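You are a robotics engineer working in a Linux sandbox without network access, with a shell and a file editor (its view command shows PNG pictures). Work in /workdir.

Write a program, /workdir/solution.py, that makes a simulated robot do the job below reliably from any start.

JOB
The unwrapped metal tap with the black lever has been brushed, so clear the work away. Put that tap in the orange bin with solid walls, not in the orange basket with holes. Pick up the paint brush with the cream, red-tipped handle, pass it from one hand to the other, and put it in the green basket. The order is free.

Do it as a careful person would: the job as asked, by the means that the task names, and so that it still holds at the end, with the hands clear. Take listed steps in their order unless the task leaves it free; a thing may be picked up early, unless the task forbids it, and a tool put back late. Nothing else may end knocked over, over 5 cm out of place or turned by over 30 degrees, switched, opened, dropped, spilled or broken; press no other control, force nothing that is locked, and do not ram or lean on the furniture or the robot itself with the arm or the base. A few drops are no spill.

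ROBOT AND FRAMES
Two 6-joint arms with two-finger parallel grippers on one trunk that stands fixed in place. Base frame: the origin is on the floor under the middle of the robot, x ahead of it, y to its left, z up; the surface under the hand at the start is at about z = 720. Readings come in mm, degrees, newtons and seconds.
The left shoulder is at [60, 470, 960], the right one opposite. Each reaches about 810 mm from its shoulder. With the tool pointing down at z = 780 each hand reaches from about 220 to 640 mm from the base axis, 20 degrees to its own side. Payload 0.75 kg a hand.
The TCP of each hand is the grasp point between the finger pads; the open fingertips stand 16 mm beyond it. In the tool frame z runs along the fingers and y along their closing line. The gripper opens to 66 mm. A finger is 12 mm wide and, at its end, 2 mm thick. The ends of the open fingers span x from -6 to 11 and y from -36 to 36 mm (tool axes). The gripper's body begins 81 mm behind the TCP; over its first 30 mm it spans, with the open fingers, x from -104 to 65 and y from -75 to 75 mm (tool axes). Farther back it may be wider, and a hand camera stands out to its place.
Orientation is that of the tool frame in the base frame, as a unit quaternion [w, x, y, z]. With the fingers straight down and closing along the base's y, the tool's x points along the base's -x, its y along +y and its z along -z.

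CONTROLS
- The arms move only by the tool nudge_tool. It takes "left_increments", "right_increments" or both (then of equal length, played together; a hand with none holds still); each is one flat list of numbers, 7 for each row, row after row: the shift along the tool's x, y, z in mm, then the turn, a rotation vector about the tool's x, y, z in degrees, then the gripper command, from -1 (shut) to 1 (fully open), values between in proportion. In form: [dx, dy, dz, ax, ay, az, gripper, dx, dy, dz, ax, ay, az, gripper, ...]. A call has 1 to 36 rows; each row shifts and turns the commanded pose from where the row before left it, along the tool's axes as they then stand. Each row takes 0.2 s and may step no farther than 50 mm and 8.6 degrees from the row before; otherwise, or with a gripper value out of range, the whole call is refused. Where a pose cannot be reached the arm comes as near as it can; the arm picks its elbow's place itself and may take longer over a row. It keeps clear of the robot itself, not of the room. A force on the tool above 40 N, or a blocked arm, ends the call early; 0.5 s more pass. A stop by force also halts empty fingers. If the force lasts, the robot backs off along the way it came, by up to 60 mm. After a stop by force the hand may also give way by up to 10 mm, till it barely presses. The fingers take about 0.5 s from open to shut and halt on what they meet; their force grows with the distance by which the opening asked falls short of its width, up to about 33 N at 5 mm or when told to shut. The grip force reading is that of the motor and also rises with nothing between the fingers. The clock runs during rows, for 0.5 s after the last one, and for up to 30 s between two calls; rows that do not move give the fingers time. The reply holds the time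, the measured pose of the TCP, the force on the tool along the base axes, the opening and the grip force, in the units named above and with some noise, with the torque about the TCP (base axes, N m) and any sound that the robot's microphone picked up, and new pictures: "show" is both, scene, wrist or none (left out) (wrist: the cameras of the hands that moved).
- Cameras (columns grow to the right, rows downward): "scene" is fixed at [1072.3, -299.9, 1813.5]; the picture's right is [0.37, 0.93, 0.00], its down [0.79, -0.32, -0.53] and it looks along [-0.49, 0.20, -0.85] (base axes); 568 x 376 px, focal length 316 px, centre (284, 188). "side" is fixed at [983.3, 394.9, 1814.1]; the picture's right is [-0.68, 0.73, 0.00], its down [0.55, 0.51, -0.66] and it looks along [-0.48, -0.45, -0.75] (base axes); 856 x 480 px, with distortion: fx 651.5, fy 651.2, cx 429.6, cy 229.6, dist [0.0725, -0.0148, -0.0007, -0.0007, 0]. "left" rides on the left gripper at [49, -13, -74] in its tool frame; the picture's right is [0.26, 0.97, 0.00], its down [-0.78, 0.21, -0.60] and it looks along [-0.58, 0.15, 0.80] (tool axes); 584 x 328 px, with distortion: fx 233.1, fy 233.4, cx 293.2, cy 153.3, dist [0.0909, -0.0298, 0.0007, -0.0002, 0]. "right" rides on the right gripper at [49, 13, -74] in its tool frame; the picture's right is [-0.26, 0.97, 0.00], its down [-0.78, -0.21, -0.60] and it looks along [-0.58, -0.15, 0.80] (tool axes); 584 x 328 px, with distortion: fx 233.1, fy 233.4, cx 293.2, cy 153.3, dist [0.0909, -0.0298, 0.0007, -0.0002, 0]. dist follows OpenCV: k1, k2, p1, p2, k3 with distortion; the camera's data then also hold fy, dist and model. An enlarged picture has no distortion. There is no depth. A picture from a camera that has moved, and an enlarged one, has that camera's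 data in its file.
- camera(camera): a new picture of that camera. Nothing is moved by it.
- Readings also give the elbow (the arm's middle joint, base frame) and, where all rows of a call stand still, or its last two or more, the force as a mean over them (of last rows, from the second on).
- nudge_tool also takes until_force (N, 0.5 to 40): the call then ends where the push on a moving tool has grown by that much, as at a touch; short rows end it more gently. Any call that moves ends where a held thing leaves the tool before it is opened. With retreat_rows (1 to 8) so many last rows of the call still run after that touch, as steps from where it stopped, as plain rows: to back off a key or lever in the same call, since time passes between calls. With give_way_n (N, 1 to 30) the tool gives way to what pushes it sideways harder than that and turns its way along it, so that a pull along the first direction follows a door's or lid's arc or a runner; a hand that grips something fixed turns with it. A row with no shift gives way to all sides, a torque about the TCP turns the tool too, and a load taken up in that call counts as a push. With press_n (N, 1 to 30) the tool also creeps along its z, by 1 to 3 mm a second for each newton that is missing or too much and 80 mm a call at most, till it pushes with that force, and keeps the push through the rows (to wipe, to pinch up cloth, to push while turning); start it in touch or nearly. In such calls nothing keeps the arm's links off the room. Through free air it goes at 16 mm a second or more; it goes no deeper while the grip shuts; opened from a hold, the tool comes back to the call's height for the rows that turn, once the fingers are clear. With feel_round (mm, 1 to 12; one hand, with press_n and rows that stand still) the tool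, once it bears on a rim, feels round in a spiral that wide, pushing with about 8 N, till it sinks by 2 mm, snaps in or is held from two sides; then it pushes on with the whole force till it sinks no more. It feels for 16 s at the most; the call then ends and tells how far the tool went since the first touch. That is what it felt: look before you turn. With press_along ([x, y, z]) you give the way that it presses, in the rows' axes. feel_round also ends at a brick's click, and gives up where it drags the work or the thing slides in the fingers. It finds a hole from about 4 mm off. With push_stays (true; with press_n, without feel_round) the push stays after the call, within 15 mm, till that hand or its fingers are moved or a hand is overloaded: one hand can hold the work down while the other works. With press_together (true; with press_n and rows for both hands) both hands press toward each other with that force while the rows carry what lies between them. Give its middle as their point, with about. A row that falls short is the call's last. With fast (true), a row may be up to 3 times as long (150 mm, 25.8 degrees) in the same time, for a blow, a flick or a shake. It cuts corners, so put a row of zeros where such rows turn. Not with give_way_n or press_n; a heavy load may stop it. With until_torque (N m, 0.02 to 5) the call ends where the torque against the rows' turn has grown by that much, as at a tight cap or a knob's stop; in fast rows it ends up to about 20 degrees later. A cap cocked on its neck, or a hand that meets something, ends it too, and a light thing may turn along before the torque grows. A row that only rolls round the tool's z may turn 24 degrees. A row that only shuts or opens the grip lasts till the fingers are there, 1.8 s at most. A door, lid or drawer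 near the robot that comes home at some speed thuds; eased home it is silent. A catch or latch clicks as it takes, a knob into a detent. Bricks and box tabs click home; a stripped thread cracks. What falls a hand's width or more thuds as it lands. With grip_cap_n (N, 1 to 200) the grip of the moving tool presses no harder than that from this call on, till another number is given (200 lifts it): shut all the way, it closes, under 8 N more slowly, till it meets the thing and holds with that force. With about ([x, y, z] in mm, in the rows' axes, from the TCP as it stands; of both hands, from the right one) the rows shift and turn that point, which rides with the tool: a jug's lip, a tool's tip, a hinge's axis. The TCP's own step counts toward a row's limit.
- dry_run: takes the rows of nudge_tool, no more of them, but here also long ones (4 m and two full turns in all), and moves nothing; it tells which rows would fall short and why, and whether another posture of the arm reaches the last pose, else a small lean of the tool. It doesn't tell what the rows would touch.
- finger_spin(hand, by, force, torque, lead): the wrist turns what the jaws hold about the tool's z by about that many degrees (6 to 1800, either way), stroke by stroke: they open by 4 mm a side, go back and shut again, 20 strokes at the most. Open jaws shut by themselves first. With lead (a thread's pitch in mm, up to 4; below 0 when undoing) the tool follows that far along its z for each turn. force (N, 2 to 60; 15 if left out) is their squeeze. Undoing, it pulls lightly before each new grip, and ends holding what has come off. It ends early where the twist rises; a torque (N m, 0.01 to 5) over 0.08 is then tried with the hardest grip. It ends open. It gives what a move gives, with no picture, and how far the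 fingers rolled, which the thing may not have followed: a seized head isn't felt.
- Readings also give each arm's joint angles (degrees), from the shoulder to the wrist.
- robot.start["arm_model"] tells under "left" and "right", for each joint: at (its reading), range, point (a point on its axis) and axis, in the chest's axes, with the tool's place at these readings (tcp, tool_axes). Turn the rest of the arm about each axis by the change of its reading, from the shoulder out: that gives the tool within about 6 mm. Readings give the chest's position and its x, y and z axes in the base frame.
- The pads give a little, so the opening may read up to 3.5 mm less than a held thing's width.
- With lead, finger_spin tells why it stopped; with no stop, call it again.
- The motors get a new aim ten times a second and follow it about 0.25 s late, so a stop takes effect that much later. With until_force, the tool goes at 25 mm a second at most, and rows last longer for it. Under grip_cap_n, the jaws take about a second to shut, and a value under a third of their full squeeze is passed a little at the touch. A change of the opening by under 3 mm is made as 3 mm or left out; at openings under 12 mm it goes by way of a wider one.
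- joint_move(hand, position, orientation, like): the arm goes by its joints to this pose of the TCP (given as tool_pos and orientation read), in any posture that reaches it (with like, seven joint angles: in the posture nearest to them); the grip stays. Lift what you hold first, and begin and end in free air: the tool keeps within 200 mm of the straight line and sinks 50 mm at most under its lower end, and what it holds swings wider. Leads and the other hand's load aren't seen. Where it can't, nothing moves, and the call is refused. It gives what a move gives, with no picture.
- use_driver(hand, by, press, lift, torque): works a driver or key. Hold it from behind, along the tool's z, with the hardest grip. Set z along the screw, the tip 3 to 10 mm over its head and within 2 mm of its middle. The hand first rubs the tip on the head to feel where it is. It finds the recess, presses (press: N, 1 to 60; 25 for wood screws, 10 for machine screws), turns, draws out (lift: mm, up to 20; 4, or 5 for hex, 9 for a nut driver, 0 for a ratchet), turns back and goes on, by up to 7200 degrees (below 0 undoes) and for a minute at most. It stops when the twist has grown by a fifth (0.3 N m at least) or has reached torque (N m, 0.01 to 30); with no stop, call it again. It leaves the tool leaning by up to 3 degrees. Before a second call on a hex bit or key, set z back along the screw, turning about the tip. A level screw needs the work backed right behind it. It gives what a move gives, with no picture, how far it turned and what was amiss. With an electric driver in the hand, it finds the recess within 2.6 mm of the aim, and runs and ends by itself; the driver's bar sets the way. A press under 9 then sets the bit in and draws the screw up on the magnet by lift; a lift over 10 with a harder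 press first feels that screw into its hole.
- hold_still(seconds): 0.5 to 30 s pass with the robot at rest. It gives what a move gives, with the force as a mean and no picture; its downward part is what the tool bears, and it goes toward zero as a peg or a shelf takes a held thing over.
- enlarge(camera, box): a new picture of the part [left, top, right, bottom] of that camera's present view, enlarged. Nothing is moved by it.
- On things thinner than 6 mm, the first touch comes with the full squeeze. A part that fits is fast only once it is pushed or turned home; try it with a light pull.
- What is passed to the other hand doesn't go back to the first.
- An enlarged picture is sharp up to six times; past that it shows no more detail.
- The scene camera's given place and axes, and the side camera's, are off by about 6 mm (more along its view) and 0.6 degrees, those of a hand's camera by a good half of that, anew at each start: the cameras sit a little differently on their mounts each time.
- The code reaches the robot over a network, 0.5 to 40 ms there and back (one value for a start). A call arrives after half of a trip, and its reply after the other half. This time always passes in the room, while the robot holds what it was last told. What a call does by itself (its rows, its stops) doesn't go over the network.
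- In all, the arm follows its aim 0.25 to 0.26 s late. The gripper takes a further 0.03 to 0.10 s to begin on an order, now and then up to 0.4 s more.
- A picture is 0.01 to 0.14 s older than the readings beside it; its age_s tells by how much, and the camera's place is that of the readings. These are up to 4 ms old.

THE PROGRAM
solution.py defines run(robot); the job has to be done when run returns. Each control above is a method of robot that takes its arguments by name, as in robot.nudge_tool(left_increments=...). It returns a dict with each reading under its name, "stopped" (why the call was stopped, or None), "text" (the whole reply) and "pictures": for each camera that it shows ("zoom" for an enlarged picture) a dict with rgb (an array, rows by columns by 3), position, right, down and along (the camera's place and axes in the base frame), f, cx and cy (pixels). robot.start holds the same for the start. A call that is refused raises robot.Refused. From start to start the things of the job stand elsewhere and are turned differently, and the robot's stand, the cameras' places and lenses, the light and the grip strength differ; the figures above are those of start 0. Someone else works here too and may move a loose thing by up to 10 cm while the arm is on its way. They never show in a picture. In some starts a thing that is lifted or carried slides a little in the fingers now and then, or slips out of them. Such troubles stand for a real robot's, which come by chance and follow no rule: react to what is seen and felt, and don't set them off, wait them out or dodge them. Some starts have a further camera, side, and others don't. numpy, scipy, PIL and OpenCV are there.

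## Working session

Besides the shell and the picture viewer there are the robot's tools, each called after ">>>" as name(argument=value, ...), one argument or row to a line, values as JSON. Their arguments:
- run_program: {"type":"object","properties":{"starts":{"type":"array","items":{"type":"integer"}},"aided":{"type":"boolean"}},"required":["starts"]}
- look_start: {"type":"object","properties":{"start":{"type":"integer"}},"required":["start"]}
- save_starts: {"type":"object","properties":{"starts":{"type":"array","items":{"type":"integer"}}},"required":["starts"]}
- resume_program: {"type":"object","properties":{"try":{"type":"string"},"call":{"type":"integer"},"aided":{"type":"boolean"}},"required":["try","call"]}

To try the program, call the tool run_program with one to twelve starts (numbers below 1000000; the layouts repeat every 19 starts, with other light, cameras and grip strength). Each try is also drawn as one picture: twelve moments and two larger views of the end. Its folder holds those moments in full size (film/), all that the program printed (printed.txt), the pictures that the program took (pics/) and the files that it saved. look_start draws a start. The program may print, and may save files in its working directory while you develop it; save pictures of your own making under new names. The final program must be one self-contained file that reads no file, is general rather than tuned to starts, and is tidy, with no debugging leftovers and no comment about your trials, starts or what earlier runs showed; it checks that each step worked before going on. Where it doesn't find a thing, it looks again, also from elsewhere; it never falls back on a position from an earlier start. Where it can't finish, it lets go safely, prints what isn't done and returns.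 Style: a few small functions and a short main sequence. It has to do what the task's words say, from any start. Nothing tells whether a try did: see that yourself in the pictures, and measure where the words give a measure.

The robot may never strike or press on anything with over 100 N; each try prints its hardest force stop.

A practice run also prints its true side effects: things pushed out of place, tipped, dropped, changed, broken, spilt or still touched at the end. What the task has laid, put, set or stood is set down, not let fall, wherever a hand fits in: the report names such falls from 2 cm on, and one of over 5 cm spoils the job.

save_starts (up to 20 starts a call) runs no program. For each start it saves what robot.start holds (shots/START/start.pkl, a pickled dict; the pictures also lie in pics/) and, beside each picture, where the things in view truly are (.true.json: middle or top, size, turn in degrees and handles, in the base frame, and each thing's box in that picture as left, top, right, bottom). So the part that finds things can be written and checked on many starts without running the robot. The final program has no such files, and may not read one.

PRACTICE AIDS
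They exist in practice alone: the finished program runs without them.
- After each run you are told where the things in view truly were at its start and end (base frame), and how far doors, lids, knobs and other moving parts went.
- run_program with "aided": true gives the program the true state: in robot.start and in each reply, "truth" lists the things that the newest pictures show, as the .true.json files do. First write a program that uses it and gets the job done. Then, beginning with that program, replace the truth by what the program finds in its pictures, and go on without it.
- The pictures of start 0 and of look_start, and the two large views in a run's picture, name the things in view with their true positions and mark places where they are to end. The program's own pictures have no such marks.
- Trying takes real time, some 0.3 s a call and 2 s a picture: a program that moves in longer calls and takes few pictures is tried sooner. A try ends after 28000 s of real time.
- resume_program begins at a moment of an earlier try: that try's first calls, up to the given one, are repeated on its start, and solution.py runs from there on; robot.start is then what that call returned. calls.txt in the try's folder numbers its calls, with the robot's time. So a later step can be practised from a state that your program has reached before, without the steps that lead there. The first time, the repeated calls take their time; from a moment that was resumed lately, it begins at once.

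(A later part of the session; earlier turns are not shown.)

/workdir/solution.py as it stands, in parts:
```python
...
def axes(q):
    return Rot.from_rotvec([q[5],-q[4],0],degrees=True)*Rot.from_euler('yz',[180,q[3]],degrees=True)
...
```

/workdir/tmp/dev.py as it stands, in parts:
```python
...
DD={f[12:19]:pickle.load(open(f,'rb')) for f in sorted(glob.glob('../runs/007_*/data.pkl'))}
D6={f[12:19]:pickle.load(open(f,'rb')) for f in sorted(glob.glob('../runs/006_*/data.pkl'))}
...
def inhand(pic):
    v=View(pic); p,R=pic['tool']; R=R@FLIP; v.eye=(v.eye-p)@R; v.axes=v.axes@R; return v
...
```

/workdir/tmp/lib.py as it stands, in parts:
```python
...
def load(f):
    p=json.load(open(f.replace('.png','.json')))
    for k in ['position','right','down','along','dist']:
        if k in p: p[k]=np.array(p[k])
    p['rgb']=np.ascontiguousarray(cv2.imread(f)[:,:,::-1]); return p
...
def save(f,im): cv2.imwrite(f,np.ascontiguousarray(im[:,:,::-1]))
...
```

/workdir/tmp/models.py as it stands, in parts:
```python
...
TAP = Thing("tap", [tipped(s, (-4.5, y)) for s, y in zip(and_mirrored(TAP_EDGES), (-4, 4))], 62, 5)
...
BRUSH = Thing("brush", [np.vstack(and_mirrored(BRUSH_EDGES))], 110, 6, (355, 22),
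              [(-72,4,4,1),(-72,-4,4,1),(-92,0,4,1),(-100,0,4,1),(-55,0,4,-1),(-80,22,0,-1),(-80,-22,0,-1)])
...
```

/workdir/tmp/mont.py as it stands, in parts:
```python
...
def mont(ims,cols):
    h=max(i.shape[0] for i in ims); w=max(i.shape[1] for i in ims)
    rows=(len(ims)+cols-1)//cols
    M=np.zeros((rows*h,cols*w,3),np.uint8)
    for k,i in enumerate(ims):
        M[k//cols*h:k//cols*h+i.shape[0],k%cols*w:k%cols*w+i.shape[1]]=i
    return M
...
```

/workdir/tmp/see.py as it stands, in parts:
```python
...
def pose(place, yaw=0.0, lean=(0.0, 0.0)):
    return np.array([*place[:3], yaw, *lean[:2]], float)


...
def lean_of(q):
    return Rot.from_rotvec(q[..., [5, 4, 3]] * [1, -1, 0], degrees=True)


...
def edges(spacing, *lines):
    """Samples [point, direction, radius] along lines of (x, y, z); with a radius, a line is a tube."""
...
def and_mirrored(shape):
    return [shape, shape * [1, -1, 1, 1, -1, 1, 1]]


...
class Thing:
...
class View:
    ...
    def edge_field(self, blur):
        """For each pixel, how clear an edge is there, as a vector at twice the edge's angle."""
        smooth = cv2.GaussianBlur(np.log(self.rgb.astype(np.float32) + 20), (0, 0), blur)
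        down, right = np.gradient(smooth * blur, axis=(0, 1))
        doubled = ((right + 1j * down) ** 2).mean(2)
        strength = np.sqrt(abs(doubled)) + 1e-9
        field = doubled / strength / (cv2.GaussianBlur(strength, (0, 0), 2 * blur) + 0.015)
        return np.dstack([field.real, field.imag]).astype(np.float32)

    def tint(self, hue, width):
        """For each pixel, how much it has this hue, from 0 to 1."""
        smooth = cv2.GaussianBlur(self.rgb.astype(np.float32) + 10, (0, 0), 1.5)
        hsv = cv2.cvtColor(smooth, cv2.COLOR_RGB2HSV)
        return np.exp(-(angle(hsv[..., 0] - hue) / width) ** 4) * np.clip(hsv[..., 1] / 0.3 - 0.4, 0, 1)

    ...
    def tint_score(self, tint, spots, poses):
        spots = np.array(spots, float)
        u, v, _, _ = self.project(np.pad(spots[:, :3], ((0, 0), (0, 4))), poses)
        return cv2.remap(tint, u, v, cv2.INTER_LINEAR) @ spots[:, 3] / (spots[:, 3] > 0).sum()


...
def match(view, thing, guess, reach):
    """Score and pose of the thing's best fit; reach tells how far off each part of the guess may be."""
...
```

```bash
cd /workdir/tmp
cat >> models.py <<'EOF'
BIN_EDGES = edges(
    8,
    [(-135, 0, -58), (-135, 77, -58), (-65, 91, 0), (134, 90, 0), (134, 0, 0)],
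    [(-65, 76, 0), (120, 76, 0), (120, 0, 0)], [(120, 76, 0), (116, 69, -135)],
    [(-135, 77, -58), (-103, 69, -135), (-103, 0, -135)])
BIN = Thing("orange bin", [np.vstack(and_mirrored(BIN_EDGES))], 160, 10, (22, 12),
   [(x,y,z,1) for x,y,z in [(120,0,-30),(120,40,-60),(120,-40,-60),(0,76,-40),(0,-76,-40),(-80,76,-50),(-80,-76,-50),(-125,30,-80),(-125,-30,-80)]])
BASKET_EDGES = edges(8, *([(-x, 0, z), (-x, y - 14, z), (14 - x, y, z), (x - 14, y, z), (x, y - 14, z), (x, 0, z)]
                          for x, y, z in ((146, 96, -3), (137, 87, 0), (118, 72, -97))))
BASKET = Thing("green basket", [np.vstack(and_mirrored(BASKET_EDGES))], 175, 12, (148, 25),[(x,y,0,1) for x in(-110,0,110) for y in (-65,65)])
EOF
cat > t1.py <<'EOF'
from dev import *
from models import *
def lev(q,p): return pose(p+lean_of(q).inv().apply(q[:3]-p),q[3],q[4:])
for n,D in DD.items():
    out=[]
    for k in ['bin_a','bin_b']:
        t=D['bin_a']['truth']['parts bin']; v=View(D[k]); g=pose([773,-335,956],0)
        r=match(v,BIN,g,[80,120,20,20,10]); s,q,_=r[0]; tr=pose([*t['centre'][:2],956],t['yaw']+90)
        out+=[int(s*100),'%.2f'%v.tint_score(v.tint(*BIN.hue),BIN.spots,q[None])[0],lev(q,D[k]['tool'][0])-tr]
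    print(n,*out)
for n,D in D6.items():
    out=[]
    for k in ['scene_bin','bin_far']:
      t=D['scene_bin']['truth']['parts bin']; v=View(D[k])
      for dy in (0,-195,192):
        s,q,_=match(v,BIN,pose([773,t['centre'][1]+dy,956]),[60,50,15,20,7 if k=='bin_far' else 2])[0]; out+=['%d(%d)'%(s*100,100*v.tint_score(v.tint(*BIN.hue),BIN.spots,q[None])[0])]
    print(n,*out)
EOF
cat > t2.py <<'EOF'
from dev import *
from models import *
def lev(q,p): return pose(p+lean_of(q).inv().apply(q[:3]-p),q[3],q[4:])
for n,D in DD.items():
    out=[]
    for k in ['basket_a','basket_b']:
        t=D[k]['truth']['plastic basket']; v=View(D[k]); g=pose([380,280,819],-90)
        r=match(v,BASKET,g,[100,150,20,45,10]); s,q,_=r[0]; tr=pose([*t['centre'][:2],819],(t['yaw']+90)%180-180)
        out+=[int(s*100),'%.2f'%v.tint_score(v.tint(*BASKET.hue),BASKET.spots,q[None])[0],lev(q,D[k]['tool'][0])-tr]
    print(n,*out)
EOF
python t1.py > o.txt & python t2.py; wait; cat o.txt
```

```text
start38 92 0.82 [-9.   8.3  8.9 -0.   2.1  1.4] 103 0.83 [ 4.2  1.  10.  -0.6 -0.9  3. ]
start39 82 0.93 [-5.7 -0.4  9.9 -0.1 -0.6 -1.4] 99 0.89 [-7.3  8.3  5.9  0.3  0.4 -2.7]
start40 99 0.77 [-1.9 -0.1 19.5 -0.8  0.7 -0.3] 100 0.83 [-0.5  5.2 10.8 -0.6  0.2 -2.6]
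start41 86 0.95 [-16.5  12.  -29.7  -4.   -2.   -8.2] 97 0.95 [-4.7  6.3  5.7 -2.6 -5.7 -4.5]
start42 84 1.00 [-15.  -10.8   7.    3.1  -0.1  -3.9] 89 0.83 [-1.2 -0.9  3.1  3.7 -0.1 -6.9]
start43 72 0.64 [-6.6 28.5  0.8 -0.3  1.3 -1.4] 97 0.83 [-3.4  5.7  3.6 -1.4 -0.6  2.1]
start44 93 0.92 [ 2.9 11.   6.  -3.  -0.4  2.4] 89 0.91 [ 5.   8.1  5.8 -3.5 -1.   2.9]
start45 94 0.73 [ 2.3 -2.1 15.7  0.6 -0.2  0.9] 91 0.83 [ 4.2  1.6 13.2  0.8 -0.8  0.4]
start46 108 0.92 [ 3.7 11.7  9.9  1.4 -0.3  1.3] 105 0.91 [11.6  7.1  8.4  1.2 -1.8  1.9]
start47 76 0.82 [31.6 13.8  4.4  3.1 -5.4  1.1] 93 0.85 [-0.   3.7 -2.3  3.4  0.8  1.3]
start48 93 0.83 [-14.8   6.4   3.1  -2.2   0.6   3.6] 85 0.83 [-14.9   1.1   4.2  -2.7   0.4   5. ]
start49 91 0.83 [-8.7  3.7  0.8 -3.3 -0.4 -3. ] 95 0.83 [ 5.1  4.6  0.2 -3.  -3.5 -3.3]
start38 121 0.97 [-7.6  3.  -0.6  0.9 -1.9  0.7] 122 0.97 [-6.9  3.1 -0.4  0.7 -2.   0.4]
start39 127 0.95 [-1.1  9.2 -0.5  1.   4.3 -2.8] 124 0.96 [-0.3  9.7 -0.8  1.3  4.4 -2.7]
start40 130 0.95 [-3.8 -8.7  0.6 -1.3  1.8  0.4] 128 0.95 [-4.4 -6.8 -0.  -1.5  1.9  0.2]
start41 132 0.98 [-10.7   1.7  -0.6  -0.9  -2.1   1.5] 131 0.95 [-9.9  1.7 -0.8 -0.8 -1.9  1.9]
start42 132 0.97 [-2.7  5.1  1.4  0.5  1.  -2.4] 131 0.95 [-3.2  5.1  1.6  0.9  0.9 -2.4]
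start43 114 0.97 [  0.3 -10.6  -1.   -1.6  -1.5   1.6] 114 0.98 [ 0.1 -8.8 -1.  -1.8 -1.6  1.1]
start44 129 0.96 [-0.7 -7.4 -0.9 -2.3  0.6  2.6] 128 0.96 [-1.  -7.3 -0.5 -2.4  0.5  2.7]
start45 129 0.93 [ -0.2 -12.8  -3.3  -1.7  -0.6   1.4] 125 0.94 [ -0.4 -11.9  -4.   -1.8  -0.6   1. ]
start46 122 0.97 [-0.6 -4.1 -2.1 -0.9 -2.3  1.2] 124 0.97 [-0.1 -3.6 -2.9 -1.  -2.2  1. ]
start47 128 0.96 [ 1.2  1.8 -4.6 -0.1  0.6 -3.2] 129 0.97 [ 1.5  2.1 -4.6 -0.1  0.6 -3.3]
start48 117 0.96 [ 0.7 -7.2 -8.6 -1.5  1.8  3.1] 117 0.95 [ 0.3 -6.3 -7.8 -1.8  1.6  3. ]
start49 122 0.96 [ 5.4 -1.4 -5.6  0.5 -0.4  0.2] 120 0.97 [ 5.2 -1.2 -5.7  0.2 -0.5 -0. ]
start24 90(75) 62(89) 37(5) 100(86) 58(76) 37(37)
start26 102(92) 37(40) 74(22) 93(76) 55(81) 30(41)
start27 83(66) 63(79) 56(0) 96(76) 57(81) 35(45)
start28 92(63) 55(75) 36(2) 116(97) 61(82) 46(33)
start29 93(76) 66(81) 38(21) 105(86) 63(89) 41(46)
start30 113(95) 48(56) 67(21) 109(86) 62(88) 38(36)
start31 105(77) 62(77) 66(13) 102(83) 62(89) 40(47)
start32 90(64) 58(87) 36(0) 112(86) 57(79) 39(40)
start33 115(96) 59(50) 65(0) 102(87) 62(85) 35(50)
start34 78(65) 60(87) 38(0) 90(75) 49(75) 36(43)
start35 106(97) 61(52) 68(0) 98(84) 60(86) 33(48)
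start36 61(53) 50(83) 25(0) 103(87) 55(87) 38(40)
```

```bash
cd /workdir/tmp && cat > t1.py <<'EOF'
from dev import *
from models import *
H=Thing('h',[s[s[:,0]<36] for s in BRUSH.shapes],110,6,BRUSH.hue,BRUSH.spots)
ims=[]
for n,D in list(D6.items())[:10]:
    out=[]
    v=inhand(D['brushover']); r=match(v,H,pose([-5,0,-3],180),[25,4,20,4,24]); s,q,S=r[0]; out+=[D['brushover']['gap'],int(s*100),q]; a=v.rgb
    v=inhand(D['tapover']); r=match(v,TAP,pose([29,0,-3],0),[15,4,10,4,24]); s,q,S=r[0]; out+=[int(s*100),q]; b=v.rgb
    v=View(D['tapcheck']); r=match(v,TAP,pose([728,D['tapin']['tool'][0][1],853],0),[40,40,20,30,24]); s,q,S=r[0]; out+=[int(s*100),q]
    ims+=[a,b,v.rgb]
    print(n,*out)
save('a.png',mont(ims[3:12],3))
for s in range(0,20,4):
    d=pickle.load(open(f'../shots/{s}/start.pkl','rb')); print(d['chest position'],d['right_tool_pos'],d['left_tool_pos'])
print(d.keys())
EOF
python t1.py
```

```text
start24 0.0 60 [ -7.5  -1.2   2.1 177.8  10.5 -41.7] 38 [ 37.5  -2.  -10.   -5.9  10.8 -11. ] 45 [ 676.3 -354.   844.2   19.4  -39.2   -4.1]
start26 13.4 133 [ -0.1   2.6   1.7 180.6   6.2   0.1] 42 [28.8 -5.5 -3.6 -6.2 -5.9  0.8] 54 [ 654.  -320.3  858.7   33.8  -35.1    1.7]
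start27 0.0 54 [ 25.1   4.1  -3.  182.9   5.5  55.4] 44 [31.2 -3.  -4.3 -1.   6.6  9.9] 60 [ 640.1 -323.3  855.5   29.7  -38.5   -0.5]
start28 15.7 123 [  0.3   2.7 -19.9 180.1  -1.6  -0.7] 54 [33.   0.5 -5.4 -0.8  4.   9.7] 62 [ 688.6 -314.6  838.2   29.4  -38.    -5. ]
start29 14.7 138 [  0.5   2.   -9.8 179.9   4.4   0.1] 53 [38.4  0.5 -3.7 -3.3  5.2  2.6] 64 [ 672.  -320.8  848.1   36.5  -38.     1.7]
start30 27.6 132 [  8.   -6.2  13.5 176.6   3.3   6.7] 46 [22.5 -0.4 -4.6  2.1 17.6 12.2] 61 [ 664.3 -371.8  851.7   25.8  -38.4   -2.8]
start31 16.6 140 [-10.   -0.3  -6.6 183.6   5.5  -0.4] 39 [33.5  5.3  3.2 -2.3  9.2 37.1] 57 [ 640.5 -263.5  859.9   35.8  -37.3   -0.9]
start32 0.0 41 [ -9.5  -1.1   6.5 188.4   7.3 -38.6] 44 [ 63.8  -4.3  -2.2 -12.  -28.8 -18.4] 58 [ 674.  -358.7  846.1   13.2  -43.2    6.8]
start33 15.8 133 [ -6.7   0.6 -15.2 177.9  -2.    0.8] 50 [15.7 -2.3 -3.   1.3 15.2  9.7] 57 [ 656.4 -347.6  850.3   29.8  -36.4   -2.4]
start34 0.0 63 [ 62.4   1.6  17.8 190.6  -6.  -12. ] 40 [ 43.   -4.   -5.6 -12.1   2.4  -8. ] 37 [ 718.2 -322.2  846.1   -4.     5.8   10.1]
[0.1, 0.1, 960.0] [301.7, -185.8, 1141.4] [280.9, 75.9, 1140.7]
[-0.0, -0.2, 960.0] [276.1, -222.9, 1178.5] [300.3, 469.7, 1174.9]
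[-0.3, -0.1, 959.9] [313.5, -277.6, 1142.2] [396.6, 470.3, 1137.9]
[0.0, 0.2, 960.0] [308.1, -175.4, 1140.8] [276.8, 87.8, 1141.6]
[0.0, -0.1, 960.0] [257.9, -131.8, 1141.5] [272.2, 101.0, 1140.3]
dict_keys(['stopped', 'text', 'time_s', 'left_tool_pos', 'left_orientation', 'left_wrist_force', 'left_wrist_torque', 'left_finger_gap', 'left_grip_force', 'left_joint angles', 'left_elbow', 'right_tool_pos', 'right_orientation', 'right_wrist_force', 'right_wrist_torque', 'right_finger_gap', 'right_grip_force', 'right_joint angles', 'right_elbow', 'chest position', 'chest axes', 'pictures', 'arm_model'])
```

View /workdir/tmp/a.png

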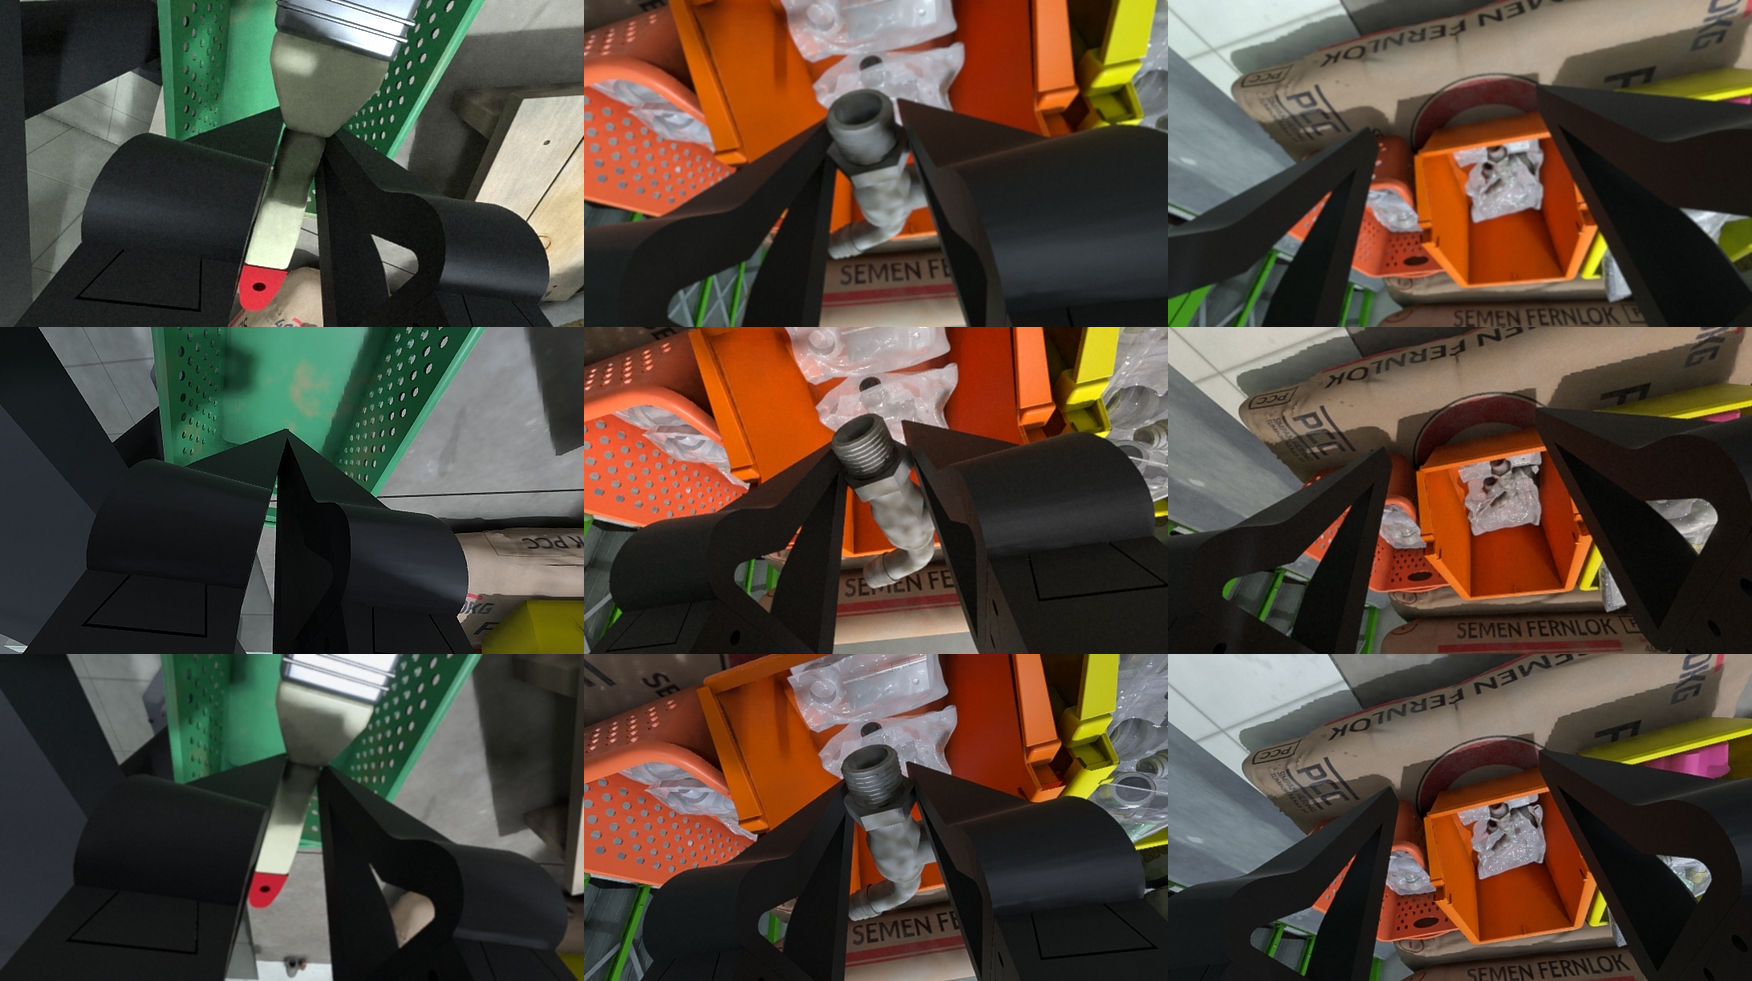

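```bash
cd /workdir/tmp && cat > final.py <<'EOF'
"""Clear the work away: the tap into the orange bin, the brush from hand to hand into the green basket.

Things are found by fitting models of their edges to pictures: roughly with the fixed cameras, then
exactly with the camera of the hand that goes to them. Lengths are in mm and angles in degrees.
"""
from copy import copy
from dataclasses import dataclass, replace

import cv2
import numpy as np
from scipy.spatial.transform import Rotation as Rot

TABLE = 720.0
OPEN = 66.0
UP = np.array([0.0, 0.0, 1.0])
FINGERS_DOWN = Rot.from_euler("y", 180, degrees=True)
RNG = np.random.default_rng(0)


class Trouble(Exception):
    """A step did not work."""


# ---------------------------------------------------------------------------------------- poses
# A pose is [x, y, z, yaw, lean x, lean y]. Without lean, a thing lies level and a hand points down
# with its camera looking ahead along the yaw; the lean swings the fingers toward x and y.

def pose(place, yaw=0.0, lean=(0.0, 0.0)):
    return np.array([*place[:3], yaw, *lean[:2]], float)


def heading(yaw):
    return np.array([np.cos(np.radians(yaw)), np.sin(np.radians(yaw)), 0.0])


def angle(degrees):
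    return (degrees + 180) % 360 - 180


def lean_of(q):
    return Rot.from_rotvec(q[..., [5, 4, 3]] * [1, -1, 0], degrees=True)


def turn_of(q):
    return lean_of(q) * Rot.from_rotvec(q[..., 3:4] * UP, degrees=True)


def pose_of(place, turn):
    lean, _ = Rot.align_vectors(turn.apply(UP), UP)
    about_x, about_y, _ = lean.as_rotvec(degrees=True)
    return pose(place, (lean.inv() * turn).as_rotvec(degrees=True)[2], (-about_y, about_x))


def compose(frame, q):
    """The pose that is q when seen from the frame."""
    return pose_of(frame[:3] + turn_of(frame).apply(q[:3]), turn_of(frame) * turn_of(q))


def inverse(q):
    return pose_of(-turn_of(q).inv().apply(q[:3]), turn_of(q).inv())


def difference(a, b):
    return pose(a - b, angle(a[3] - b[3]), (a - b)[4:])


def distance(a, b):
    return np.linalg.norm(a[:3] - b[:3])


def above(q, height):
    return q + pose(height * UP)


# ------------------------------------------------------------------- what the things look like

@dataclass
class Thing:
    name: str
    shapes: list            # its edges, once for each way that it can lie
    box: tuple              # half its length, width and height
    grain: float            # the step of the search for it
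    sure: float             # the score from which a fit counts as the thing
    hue: tuple = (0, 999)   # its colour's hue, and how far that may be off
    spots: tuple = ()       # (x, y, z, weight): where that colour speaks for or against it
    vantage: tuple = ()     # the pose, seen from the thing, from which a hand sees it well
    zones: tuple = ()       # where to search: (middle, leeway, a hand's pose that overlooks it)


def edges(spacing, *lines):
    """Samples [point, direction, radius] along lines of (x, y, z) and tubes of (x, y, z, radius)."""
    rows = []
    for line in lines:
        line = np.array([[*corner, 0][:4] for corner in line], float)
        for a, b in zip(line, line[1:]):
            count = max(1, round(distance(a, b) / spacing))
            for *point, radius in np.linspace(a, b, 2 * count + 1)[1::2]:
                rows += [[*point, *(b - a)[:3] / distance(a, b), side] for side in {radius, -radius}]
    return np.array(rows)


def arch(x, y, radius, yaw, corners=4):
    """The upper part of a ring round a tube that runs along the yaw."""
    return [(x, y, 0) + radius * (np.sin(a) * heading(yaw + 90) + np.cos(a) * UP)
            for a in np.radians(np.linspace(-60, 60, corners))]


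def tipped(shape, lean):
    turn = lean_of(pose(UP, 0, lean))
    return np.hstack([turn.apply(shape[:, :3]), turn.apply(shape[:, 3:6]), shape[:, 6:]])


def mirrored(shape):
    return shape * [1, -1, 1, 1, -1, 1, 1]


def both_halves(shape):
    return np.vstack([shape, mirrored(shape)])


def table_zones(height, ys):
    """Strips of the table, first for a thing that lies flat, then for one that rests on something."""
    return [(pose((405, y, TABLE + height + rise)), leeway, pose((290, y, TABLE + 270)))
            for rise, leeway in ((0, (155, 125, 15, 180, 8)), (45, (200, 125, 60, 180, 24))) for y in ys]


def fingers(gap):
    half = gap / 2
    edge = edges(2, [(10.5, half + 1, 26), (2.3, half, -14.5), (-7.5, half, -14.5), (-21, half + 1.3, 24)])
    return Thing("fingers", [both_halves(edge)], (20, 36, 20), grain=3, sure=0.6)


TAP_EDGES = edges(
    3,
    # thread and nut
    [(-48, 0, 0, 10.3), (-33, 0, 0, 10.3)], *(arch(x, 0, 10.3, 0) for x in (-48, -43, -38)),
    [(-33, 0, 0, 13.5), (-26, 0, 0, 13.5)], arch(-33, 0, 15, 0, 3), arch(-26, 0, 15, 0, 3),
    # body, spout and nozzle
    [(-24, 0, 0, 10.1), (-14, 0, 0, 10.1)], [(-14, -10, 0), (-3, -12.6, 0), (5, -12.6, 0), (14, -11, 0)],
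    [(14, 0, 0, 11.1), (26, 0, 0, 7.4), (30, -1, 0, 7.4), (36.4, -6.6, 0, 7.4), (42.6, -22, 0, 7.4)],
    [(42.6, -22, 0, 9.4), (47, -35, 0, 7.5)], arch(42.6, -22, 9.4, -71), arch(47, -35, 7.5, -71),
    # stem, hub and lever
    [(0, 13, 0, 10.8), (0, 24, 0, 10.8)], arch(0, 20, 11.4, 90), arch(0, 24, 11.4, 90),
    [(0, 24, 0, 8.8), (0, 35, 0, 8.8)],
    *([(8, 34.4 + y, 5), (17.5, 35 + y, 5), (32, 40 + y, 5), (59, 40.6 + y, 5)] for y in (-3, 3)))
TAP = Thing(
    "tap", [tipped(TAP_EDGES, (-4.5, -4)), tipped(mirrored(TAP_EDGES), (-4.5, 4))], (60, 45, 15),
    grain=5, sure=0.42, spots=[(x, y, 0, -0.08) for x, y in ((-40, 0), (0, 0), (44, -25), (0, 25), (45, 40))],
    vantage=pose((-60, 0, 160)), zones=table_zones(13, (-290, -70, -470)))

BRUSH_EDGES = both_halves(edges(
    4,
    # outline from the red tip to the bristles, the seams across it, and the hole in the tip
    [(-107, 0, 4), (-107, 2, 4), (-103.7, 6.3, 4), (-87.3, 10, 4), (-65.7, 11.3, 3), (-44.4, 10.9, 3),
     (-15, 7.8, 3), (6.7, 7.5, 3), (27.3, 17.5, 3), (65, 17.5, 4), (100, 20, 3)],
    *([(x, 0, 4.7), (x, y, 4.7)] for x, y in ((-65.7, 10), (6.7, 7), (35, 16), (65, 16))),
    [(-86.6, 0, 4.7), (-84.6, 3.5, 4.7), (-80.6, 3.5, 4.7), (-78.6, 0, 4.7)]))
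BRUSH = Thing(
    "brush", [BRUSH_EDGES], (108, 20, 6), grain=6, sure=0.72, hue=(355, 22),
    spots=[(x, 0, 4, 0.05) for x in (-70, -75, -92, -100)] + [(-55, 0, 4, -0.1), (-80, 22, 0, -0.05), (-80, -22, 0, -0.05)],
    vantage=pose((80, 0, 165), 180), zones=table_zones(6, (-100, -320, 120, 340)))
HANDLE = replace(BRUSH, shapes=[BRUSH_EDGES[BRUSH_EDGES[:, 0] < 36]])

BIN_EDGES = both_halves(edges(
    8,
    # outer and inner rim, from the low lip at the front; the corners of the walls
    [(-135, 0, -58), (-135, 77, -58), (-65, 91, 0), (134, 90, 0), (134, 0, 0)],
    [(-65, 76, 0), (120, 76, 0), (120, 0, 0)],
    [(120, 76, 0), (116, 69, -135)], [(-135, 77, -58), (-103, 69, -135), (-103, 0, -135)]))
BIN = Thing(
    "orange bin", [BIN_EDGES], (135, 91, 60), grain=10, sure=1.25, hue=(22, 14),
    spots=[(x, y * side, z, 0.06) for side in (1, -1)
           for x, y, z in ((120, 40, -40), (0, 76, -40), (-80, 76, -50), (-125, 30, -80))],
    vantage=pose((-265, 0, 80), 0, (12, 0)),
    zones=[(pose((770, y, TABLE + 236)), (100, 110, 20, 30, 10), pose((480, y, TABLE + 330), 0, (12, 0)))
           for y in (-330, -480, -180)])

BASKET_EDGES = both_halves(edges(
    8,
    # outer rim, inner rim and floor
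    *([(-x, 0, z), (-x, y - 14, z), (14 - x, y, z), (x - 14, y, z), (x, y - 14, z), (x, 0, z)]
      for x, y, z in ((146, 96, -3), (137, 87, 0), (118, 72, -97)))))
BASKET = Thing(
    "green basket", [BASKET_EDGES], (147, 97, 40), grain=12, sure=0.95, hue=(148, 28),
    spots=[(x, y, 0, 0.08) for x in (-110, 0, 110) for y in (-55, 55)],
    vantage=pose((-150, 0, 230)),
    zones=[(pose((400, y, TABLE + 99), -90), (130, 160, 20, 90, 10), pose((380, y + 170, TABLE + 380), -90))
           for y in (290, 430, 130)])


@dataclass
class Grip:
    thing: Thing
    hand: np.ndarray        # the hand's pose, seen from the thing
    width: float


NUT = Grip(TAP, pose((-27.5, 0, 3)), 24)
FERRULE = Grip(BRUSH, pose((48, 0, 10), 180), 34)
NECK = Grip(BRUSH, pose((-9, 0, 10), 180), 16)


# -------------------------------------------------------------------------------------- seeing

class View:
    """A picture with its camera."""

    def __init__(self, picture):
        self.rgb, self.f = np.asarray(picture["rgb"]), float(picture["f"])
        self.cx, self.cy = float(picture["cx"]) - 0.5, float(picture["cy"]) - 0.5
        self.eye = np.array(picture["position"], float)
        self.axes = np.array([picture[name] for name in ("right", "down", "along")], float)

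    def seen_from(self, frame):
        view, back = copy(self), turn_of(frame).inv()
        view.eye, view.axes = back.apply(self.eye - frame[:3]), back.apply(self.axes)
        return view

    def box_round(self, points):
        """The part of the picture that holds these points, or None if they are out of view."""
        x, y, z = self.axes @ (points - self.eye).T
        pixels = np.array([x, y]).T * self.f / np.maximum(z, 1)[:, None] + (self.cx, self.cy)
        pixels = np.clip(pixels, 0, self.rgb.shape[1::-1]).astype(int)
        return [*pixels.min(0).tolist(), *pixels.max(0).tolist()] if np.ptp(pixels, axis=0).min() > 20 else None

    def edge_field(self, blur):
        """For each pixel, how clear an edge is there, as a vector at twice the edge's angle."""
        smooth = cv2.GaussianBlur(np.log(self.rgb.astype(np.float32) + 20), (0, 0), blur)
        down, right = np.gradient(smooth * blur, axis=(0, 1))
        doubled = ((right + 1j * down) ** 2).mean(2)
        strength = np.sqrt(abs(doubled)) + 1e-9
        field = doubled / strength / (cv2.GaussianBlur(strength, (0, 0), 2 * blur) + 0.015)
        return np.dstack([field.real, field.imag]).astype(np.float32)

    def tint(self, hue, width):
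        """For each pixel, how much it has this hue, from 0 to 1."""
        hsv = cv2.cvtColor(cv2.GaussianBlur(self.rgb.astype(np.float32) + 10, (0, 0), 1.5), cv2.COLOR_RGB2HSV)
        return np.exp(-(angle(hsv[..., 0] - hue) / width) ** 4) * np.clip(hsv[..., 1] * 4 - 0.7, 0, 1)

    def project(self, shape, poses):
        """Columns, rows and normals of a shape's samples in the picture, one line for each pose."""
        turn = (self.axes @ turn_of(poses).as_matrix()).astype(np.float32)
        place = ((poses[:, :3] - self.eye) @ self.axes.T).astype(np.float32)
        shape = shape.astype(np.float32)
        point = [turn[:, i] @ shape[:, :3].T + place[:, i, None] for i in range(3)]
        along = [turn[:, i] @ shape[:, 3:6].T for i in range(3)]
        normal = [along[i - 2] * point[i - 1] - along[i - 1] * point[i - 2] for i in range(3)]
        outward = shape[:, 6] / np.sqrt(sum(n * n for n in normal) + 1e-6)
        x, y, z = (p + outward * n for p, n in zip(point, normal))
        scale = self.f / np.maximum(z, 1)
        return x * scale + self.cx, y * scale + self.cy, normal[0], normal[1]

    def edge_score(self, field, shape, poses):
        u, v, nx, ny = self.project(shape, poses)
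        found = cv2.remap(field, u, v, cv2.INTER_LINEAR)
        agreement = found[..., 0] * (nx * nx - ny * ny) + found[..., 1] * 2 * nx * ny
        return (agreement / (nx * nx + ny * ny + 1e-6)).mean(1)

    def tint_score(self, tint, spots, poses):
        if not spots:
            return 0
        spots = np.array(spots, float)
        u, v, _, _ = self.project(np.pad(spots[:, :3], ((0, 0), (0, 4))), poses)
        return cv2.remap(tint, u, v, cv2.INTER_LINEAR) @ spots[:, 3]


def peaks(rate, leeway, cell, count=6):
    """The few separate poses that rate highest on a grid."""
    ticks = [np.arange(-(far // step), far // step + 1) * step for far, step in zip(leeway, cell)]
    grid = np.stack(np.meshgrid(*ticks), -1).reshape(-1, 6)
    scores = np.concatenate([rate(grid[i:i + 1000]) for i in range(0, len(grid), 1000)])
    for _ in range(count):
        best = grid[scores.argmax()]
        scores[(abs(grid - best) < 2.5 * cell).all(1)] -= 10
        yield best


def climb(rate, q, spread, rounds=10, count=240):
    """The pose near q that rates highest, by drawing poses round the best of the draw before."""
    cloud = q + RNG.standard_normal((count, 6)) * spread
    for _ in range(rounds):
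        best = cloud[np.argsort(-rate(cloud))[:count // 6]]
        steps, q = best - q, best.mean(0)
        cloud = q + RNG.standard_normal((count, len(best))) @ steps / len(best) ** 0.5
    return q


def match(view, thing, guess, leeway):
    """Score and pose of the thing's best fit within a leeway (x, y, z, yaw, lean) of the guess."""
    if view is None:
        return 0.0, guess
    view, leeway = view.seen_from(guess), np.array([*leeway, leeway[-1]], float)
    away = np.linalg.norm(view.eye)
    pixels = thing.grain * view.f / away
    sharp, tint = view.edge_field(max(pixels / 10, 0.7)), view.tint(*thing.hue)
    rough, medium = (cv2.GaussianBlur(sharp, (0, 0), pixels * share) for share in (0.45, 0.2))
    cell = thing.grain * np.array([1, 1, 1.5 * away / max(thing.box), 110 / max(thing.box), 5, 5])
    spread = 0.6 * np.minimum(leeway, cell)
    along_sight = np.eye(6)
    along_sight[2, :3] = view.eye / max(view.eye[2], away / 3)

    def rater(field, shape):
        def rate(steps):
            poses, off = steps @ along_sight, abs(steps / leeway)
            doubt = 0.02 * (off[:, [2, 4, 5]] ** 2).sum(1) + np.maximum(off - 1.2, 0).sum(1)
            return view.edge_score(field, shape, poses) + view.tint_score(tint, thing.spots, poses) - doubt
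        return rate

    def refine(shape, q):
        q = climb(rater(sharp, shape), climb(rater(medium, shape), q, 0.7 * spread), 0.35 * spread)
        return rater(sharp, shape)(q[None])[0], shape, q

    fits = [refine(shape, climb(rater(rough, shape), q, spread))
            for shape in thing.shapes for q in peaks(rater(rough, shape[::3]), leeway, cell)]
    for _ in range(5):
        score, shape, q = max(fits, key=lambda fit: fit[0])
        fits.append(refine(shape, q + RNG.standard_normal(6) * spread * 0.4))
    return score, compose(guess, q @ along_sight)


def corners(thing, guess, leeway):
    """The corners of the room that the thing may take up."""
    half = np.array(thing.box if leeway[3] < 45 else (thing.box[0], *thing.box[::2])) + leeway[:3]
    signs = np.array([(x, y, z) for x in (-1, 1) for y in (-1, 1) for z in (-1, 1)])
    return guess[:3] + turn_of(guess).apply(signs * half)


def enlarged(robot, camera, box):
    return box and View(robot.enlarge(camera=camera, box=box)["pictures"]["zoom"])


def fixed_view(robot, camera, points):
    return enlarged(robot, camera, View(robot.start["pictures"][camera]).box_round(points))


# -------------------------------------------------------------------------------------- the arms

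class Arm:
    """One arm: pose is where it reads, aim where it was told to go, and load the grip it holds."""

    def __init__(self, robot, side):
        self.robot, self.side, self.sign = robot, side, 1 if side == "left" else -1
        self.shoulder = np.array([60.0, 470.0 * self.sign, 960.0])
        self.opening, self.load, self.free_place = OPEN, None, None
        self.read(robot.start)
        self.aim = self.pose
        self.mount = View(robot.start["pictures"][side]).seen_from(self.pose)

    def read(self, reply):
        turn = Rot.from_quat(np.roll(reply[f"{self.side}_orientation"], -1)) * FINGERS_DOWN
        self.pose = pose_of(reply[f"{self.side}_tool_pos"], turn)
        self.gap, self.push = reply[f"{self.side}_finger_gap"], reply[f"{self.side}_wrist_force"][2]
        if self.load and self.gap < 5:
            name, self.load = self.load.thing.name, None
            raise Trouble(f"the {name} has left the {self.side} hand")

    def park(self):
        """Go high and to the side, clear of the work and of the cameras' view."""
        home = pose((330, 380 * self.sign, TABLE + 360))
        self.read(self.robot.joint_move(
            hand=self.side, position=home[:3].tolist(), like=list(self.robot.start[f"{self.side}_joint angles"]),
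            orientation=np.roll(FINGERS_DOWN.as_quat(), 1).tolist()))
        self.aim = home

    def in_reach(self, q):
        """The pose, leaning outward as far as it takes for the wrist to be within the arm's length."""
        outward = (q[:2] - self.shoulder[:2]) / np.linalg.norm(q[:2] - self.shoulder[:2])
        while distance(q[:3] + lean_of(q).apply(200 * UP), self.shoulder) > 595 and np.hypot(*q[4:]) < 60:
            q = q + pose((0, 0, 0), 0, outward / 2)
        return q

    def in_range(self, q):
        """The pose with its yaw within the wrist's range, which is just under a full turn."""
        middle = np.degrees(np.arctan2(q[1] - self.shoulder[1], q[0] - self.shoulder[0]))
        twist = self.aim[3] + angle(q[3] - self.aim[3]) - middle
        return pose(q, middle + np.clip(twist if abs(twist) < 185 else angle(twist), -172, 172), q[4:])

    def follow(self, way):
        rows = []
        for a, b in zip(way, way[1:]):
            back = (turn_of(a) * FINGERS_DOWN).inv()
            turn = (back * turn_of(b) * FINGERS_DOWN).as_rotvec(degrees=True)
            rows += [*back.apply((b - a)[:3]).tolist(), *turn.tolist(), 2 * self.opening / OPEN - 1]
        reply = self.robot.nudge_tool(**{f"{self.side}_increments": rows})
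        try:
            self.read(reply)
        finally:
            nearest = min(way, key=lambda q: np.linalg.norm(difference(q, self.pose) * [1, 1, 1, 5, 5, 5]))
            self.aim = nearest if reply["stopped"] else way[-1]
        if reply["stopped"]:
            raise Trouble(f"the {self.side} arm was stopped: {reply['stopped']}")

    def move(self, goal, step=30):
        goal = self.in_reach(self.in_range(goal))
        change = goal - self.aim
        count = int(max(distance(goal, self.aim) / step, (abs(change[3]) + np.hypot(*change[4:])) / 7)) + 1
        way = np.linspace(self.aim, goal, count + 1)
        for first in range(0, count, 36):
            self.follow(way[first:first + 37])

    def trim(self, goal, step=15):
        """Move by what is missing between the reading and the goal, which makes up for the joints' give."""
        self.move(self.aim + difference(self.in_reach(goal), self.pose), step)

    def set_fingers(self, opening):
        self.opening = float(opening)
        self.follow([self.aim] * 4)

    def feel_down(self, goal, margin):
        """Go down through the margin round the goal until something is touched, then ease off."""
        self.move(above(goal, margin + 24), step=20)
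        for height in (margin + 10, margin):
            self.trim(above(goal, height))
        free = self.push
        for _ in range(2 * margin // 3):
            free = min(free, self.push)
            self.move(above(self.aim, -3))
            if self.push > free + 5:
                self.move(above(self.aim, 4))
                return True
        return False

    def close_on(self, grip):
        self.set_fingers(0)
        if abs(self.gap - grip.width) > 7:
            raise Trouble(f"the {self.side} fingers shut to {self.gap:.0f} mm, not on the {grip.thing.name}")
        self.load = grip

    def let_go(self):
        self.load = None
        self.set_fingers(min(self.gap + 22, OPEN))

    def withdraw(self):
        """Leave the work: an empty hand opens, a level hand draws back, and the hand rises."""
        if not self.load and self.opening == 0:
            self.let_go()
        if np.hypot(*self.aim[4:]) > 60:
            self.move(compose(self.aim, pose(70 * UP)), step=20)
        self.move(above(self.aim, max(TABLE + 270 - self.aim[2], 0)), step=20)
        if not self.load:
            self.set_fingers(OPEN)

    def rate(self, thing, guess, leeway):
        """Score and pose of the thing in the hand's camera, measured from the fingertips in its picture."""
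        self.read(self.robot.hold_still(seconds=0.5))
        tips, slack = fingers(self.gap), (12, 12, 14, 0.4, 0.4)
        points = [*corners(thing, compose(inverse(self.pose), guess), leeway),
                  *corners(tips, np.zeros(6), (0, 0, -10, 0))]
        view = enlarged(self.robot, self.side, self.mount.box_round(np.array(points)))
        score, seen = match(view, tips, self.pose, slack)
        if score > tips.sure:
            view.eye += (self.pose - seen)[:3]
        return match(view, thing, guess, leeway)

    def look(self, thing, guess, leeway):
        score, seen = self.rate(thing, guess, leeway)
        if score < thing.sure:
            raise Unseen(f"the {self.side} camera does not show the {thing.name}")
        return seen

    def levelled(self, seen):
        """A slight lean of a thing at rest is the hand's own: turn it away, about the hand."""
        if np.hypot(*seen[4:]) > 13:
            return seen
        return pose(self.pose[:3] + lean_of(seen).inv().apply((seen - self.pose)[:3]), seen[3])


class Unseen(Trouble):
    """A thing is not where it was looked for."""


# --------------------------------------------------------------------------------------- finding

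def hints(arm, thing):
    """Poses where the thing may be, from the fixed cameras and then from the hand's, zone by zone."""
    for camera in [name for name in ("scene", "side") if name in arm.robot.start["pictures"]] + [arm.side]:
        for middle, leeway, lookout in thing.zones:
            if camera == arm.side:
                arm.move(lookout)
                score, seen = arm.rate(thing, middle, leeway)
            else:
                view = fixed_view(arm.robot, camera, corners(thing, middle, leeway))
                score, seen = match(view, thing, middle, leeway)
            if score > 0.8 * thing.sure:
                yield pose(seen, seen[3])


def inspect(arm, thing, seen):
    """Look at the thing from its vantage, until it is seen where it was expected."""
    for _ in range(3):
        arm.move(compose(compose(pose(seen, seen[3]), thing.vantage), pose((0, -22 * arm.sign, 0))))
        expected, seen = seen, arm.levelled(arm.look(thing, seen, (55, 55, 25, 25, 20)))
        if distance(seen, expected) < 30:
            break
    return seen


def find(arm, thing):
    for hint in hints(arm, thing):
        try:
            return inspect(arm, thing, hint)
        except Unseen:
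            arm.withdraw()
            arm.park()
    raise Unseen(f"the {thing.name} was not found")


class Container:
    """The bin or the basket: found by the empty hand, then watched by the scene camera."""

    def __init__(self, arm, thing):
        self.robot, self.thing, self.pose = arm.robot, thing, find(arm, thing)
        leeway = (45, 45, 5, 8, 2)
        view = fixed_view(self.robot, "scene", corners(thing, self.pose, leeway))
        _, self.watched = match(view, thing, self.pose, leeway)
        arm.park()

    def has_moved(self):
        leeway = (110, 110, 3, 35, 1)
        view = fixed_view(self.robot, "scene", corners(self.thing, self.watched, leeway))
        score_here, _ = match(view, self.thing, self.watched, (4, 4, 3, 2, 1))
        score, seen = match(view, self.thing, self.watched, leeway)
        if score < max(score_here + 0.15, 0.7 * self.thing.sure):
            return False
        self.pose, self.watched = self.pose + difference(seen, self.watched) * [1, 1, 0, 1, 0, 0], seen
        return True


# -------------------------------------------------------------------------------------- handling

def pick(arm, grip):
    """Take the thing from where it lies, unless the hand holds it already."""
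    if arm.load:
        return
    seen = find(arm, grip.thing)
    for _ in range(3):
        arm.move(above(compose(seen, grip.hand), 52))
        expected, seen = seen, arm.levelled(arm.look(grip.thing, seen, (22, 22, 14, 12, 12)))
        if distance(seen, expected) < 12:
            break
    arm.opening = grip.width + 24
    arm.feel_down(compose(seen, grip.hand), 10)
    arm.close_on(grip)
    arm.free_place = arm.aim
    arm.move(above(arm.aim, 90), step=15)


def put_tap_in_bin(arm, target):
    pick(arm, NUT)
    while True:
        goal = compose(target.pose, pose((-72, 0, -95), 0, (25, 0)))
        if arm.aim[2] < TABLE + 200:
            arm.move(pose((430, goal[1], max(arm.aim[2], TABLE + 140)), goal[3]))
        arm.move(compose(target.pose, pose((-250, 0, 60), 0, (25, 0))))
        arm.move(above(goal, 130))
        if not target.has_moved():
            break
    if not arm.feel_down(goal, 27):
        raise Trouble("the tap met no ground in the bin")
    arm.let_go()
    released = compose(pose(arm.pose, arm.pose[3]), inverse(NUT.hand))
    arm.withdraw()
    arm.move(compose(target.pose, pose((-150, 20, 45), 0, (10, 0))))
    arm.rate(TAP, released, (30, 30, 20, 30, 24))


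def pass_brush(giver, taker):
    """The giver holds the brush upright by its ferrule; the taker comes from the other side to its neck."""
    pick(giver, FERRULE)
    giver.move(pose((400, -120, TABLE + 150), 90))
    giver.move(pose((400, -90, TABLE + 190), 90, (0, 90)))
    brush = giver.look(BRUSH, compose(giver.pose, inverse(FERRULE.hand)), (30, 10, 15, 12, 24))
    brush = compose(brush, pose((0, 0, 0), 0, (0, 180)))
    taker.move(pose((400, 130, TABLE + 290), -90))
    taker.move(compose(brush, NECK.hand + pose((20, 0, 95))))
    brush = taker.look(HANDLE, brush, (60, 70, 45, 20, 24))
    for standoff in (35, -4, -4, -4, -4, -4):
        taker.trim(compose(brush, above(NECK.hand, standoff)))
        brush = taker.look(HANDLE, brush, (20, 20, 15, 10, 12))
        miss = abs(compose(inverse(brush), taker.pose) - above(NECK.hand, -4))[:3]
        if (miss < (7, 4, 3)).all():
            break
    if (miss > (14, 10, 6)).any():
        raise Trouble("the hands did not meet at the brush")
    taker.close_on(NECK)
    taker.free_place = pose((400, -60, TABLE + 16), -90)
    giver.let_go()
    giver.withdraw()
    taker.withdraw()


def put_brush_in_basket(arm, target):
    pick(arm, NECK)
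    while True:
        arm.move(above(arm.aim, max(TABLE + 200 - arm.aim[2], 0)))
        arm.move(above(target.pose, 110))
        if not target.has_moved():
            break
    brush = arm.look(HANDLE, compose(arm.pose, inverse(NECK.hand)), (35, 8, 20, 8, 24))
    laid = compose(target.pose, pose((0, 0, -88), 180))
    if not arm.feel_down(compose(laid, compose(inverse(brush), arm.pose)), 21):
        raise Trouble("the brush met no ground in the basket")
    arm.move(above(arm.aim, 3))
    arm.let_go()
    arm.withdraw()
    inspect(arm, BRUSH, laid)


def attempt(arms, step, *details):
    """Do a step; after trouble, get clear of the work and begin it again."""
    for tries_left in reversed(range(6)):
        try:
            return step(*details)
        except (Trouble, arms[0].robot.Refused) as trouble:
            print(f"Trouble: {trouble}")
            if not tries_left:
                raise Trouble(trouble) from None
            for arm in arms:
                arm.withdraw()
                if not arm.load:
                    arm.park()


def run(robot):
    left, right = arms = Arm(robot, "left"), Arm(robot, "right")
    left.park()
    right.park()
    attempt([right], put_tap_in_bin, right, attempt([right], Container, right, BIN))
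    right.park()
    basket = attempt([left], Container, left, BASKET)
    attempt(arms, pass_brush, right, left)
    right.park()
    attempt([left], put_brush_in_basket, left, basket)
    left.park()
EOF
cat > devtail.py <<'EOF'


# ---- dev logging
import pickle, time
np.set_printoptions(precision=1,suppress=True,linewidth=200)
_LOG=open('log.txt','w'); _M=[]
def log(*a): print(*a,file=_LOG,flush=True)
_match=match
def match(view,thing,guess,leeway):
    t=time.process_time(); s,q=_match(view,thing,guess,leeway)
    log('  M%d'%len(_M),thing.name,'%.2f'%s,q,'d',difference(q,guess),'%.1fs'%(time.process_time()-t))
    _M.append((view and {k:copy(v) for k,v in vars(view).items()},vars(thing),guess,leeway,s,q)); return s,q
_read=Arm.read
def _r(s,o):
    try: _read(s,o)
    finally:
        log(s.side[0],'t',o['time_s'],s.pose,'F',np.array(o[s.side+'_wrist_force']),'gap',s.gap,'q',np.array(o[s.side+'_joint angles'])[3:],o['stopped'] or '',[v for k,v in o.items() if 'sound' in k] or '')
        if o['stopped']: log(o['text'][:600])
Arm.read=_r
_move=Arm.move
def _m(s,g,*a,**k): log(' >',g); return _move(s,g,*a,**k)
Arm.move=_m
_run=run
def run(robot):
    try: _run(robot)
    finally: pickle.dump([m for m in _M if m[1]['name']!='fingers' or m[4]<.8],open('data.pkl','wb'))
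EOF
cat final.py devtail.py > ../solution.py; python -c "
import final; from final import *
q=pose((1,2,3),40,(10,85)); print(compose(q,inverse(q)), compose(q,pose((0,0,0),0,(0,180))), pose_of((0,0,0),turn_of(pose((0,0,0),170))))"
```

```text
[ 0.00000000e+00  2.22044605e-16  0.00000000e+00  3.18055468e-15
  3.18055468e-15 -9.54166404e-15] [  1.           2.           3.         -53.41967362 -11.03142456
 -93.76710878] [  0.   0.   0. 170.  -0.   0.]
```

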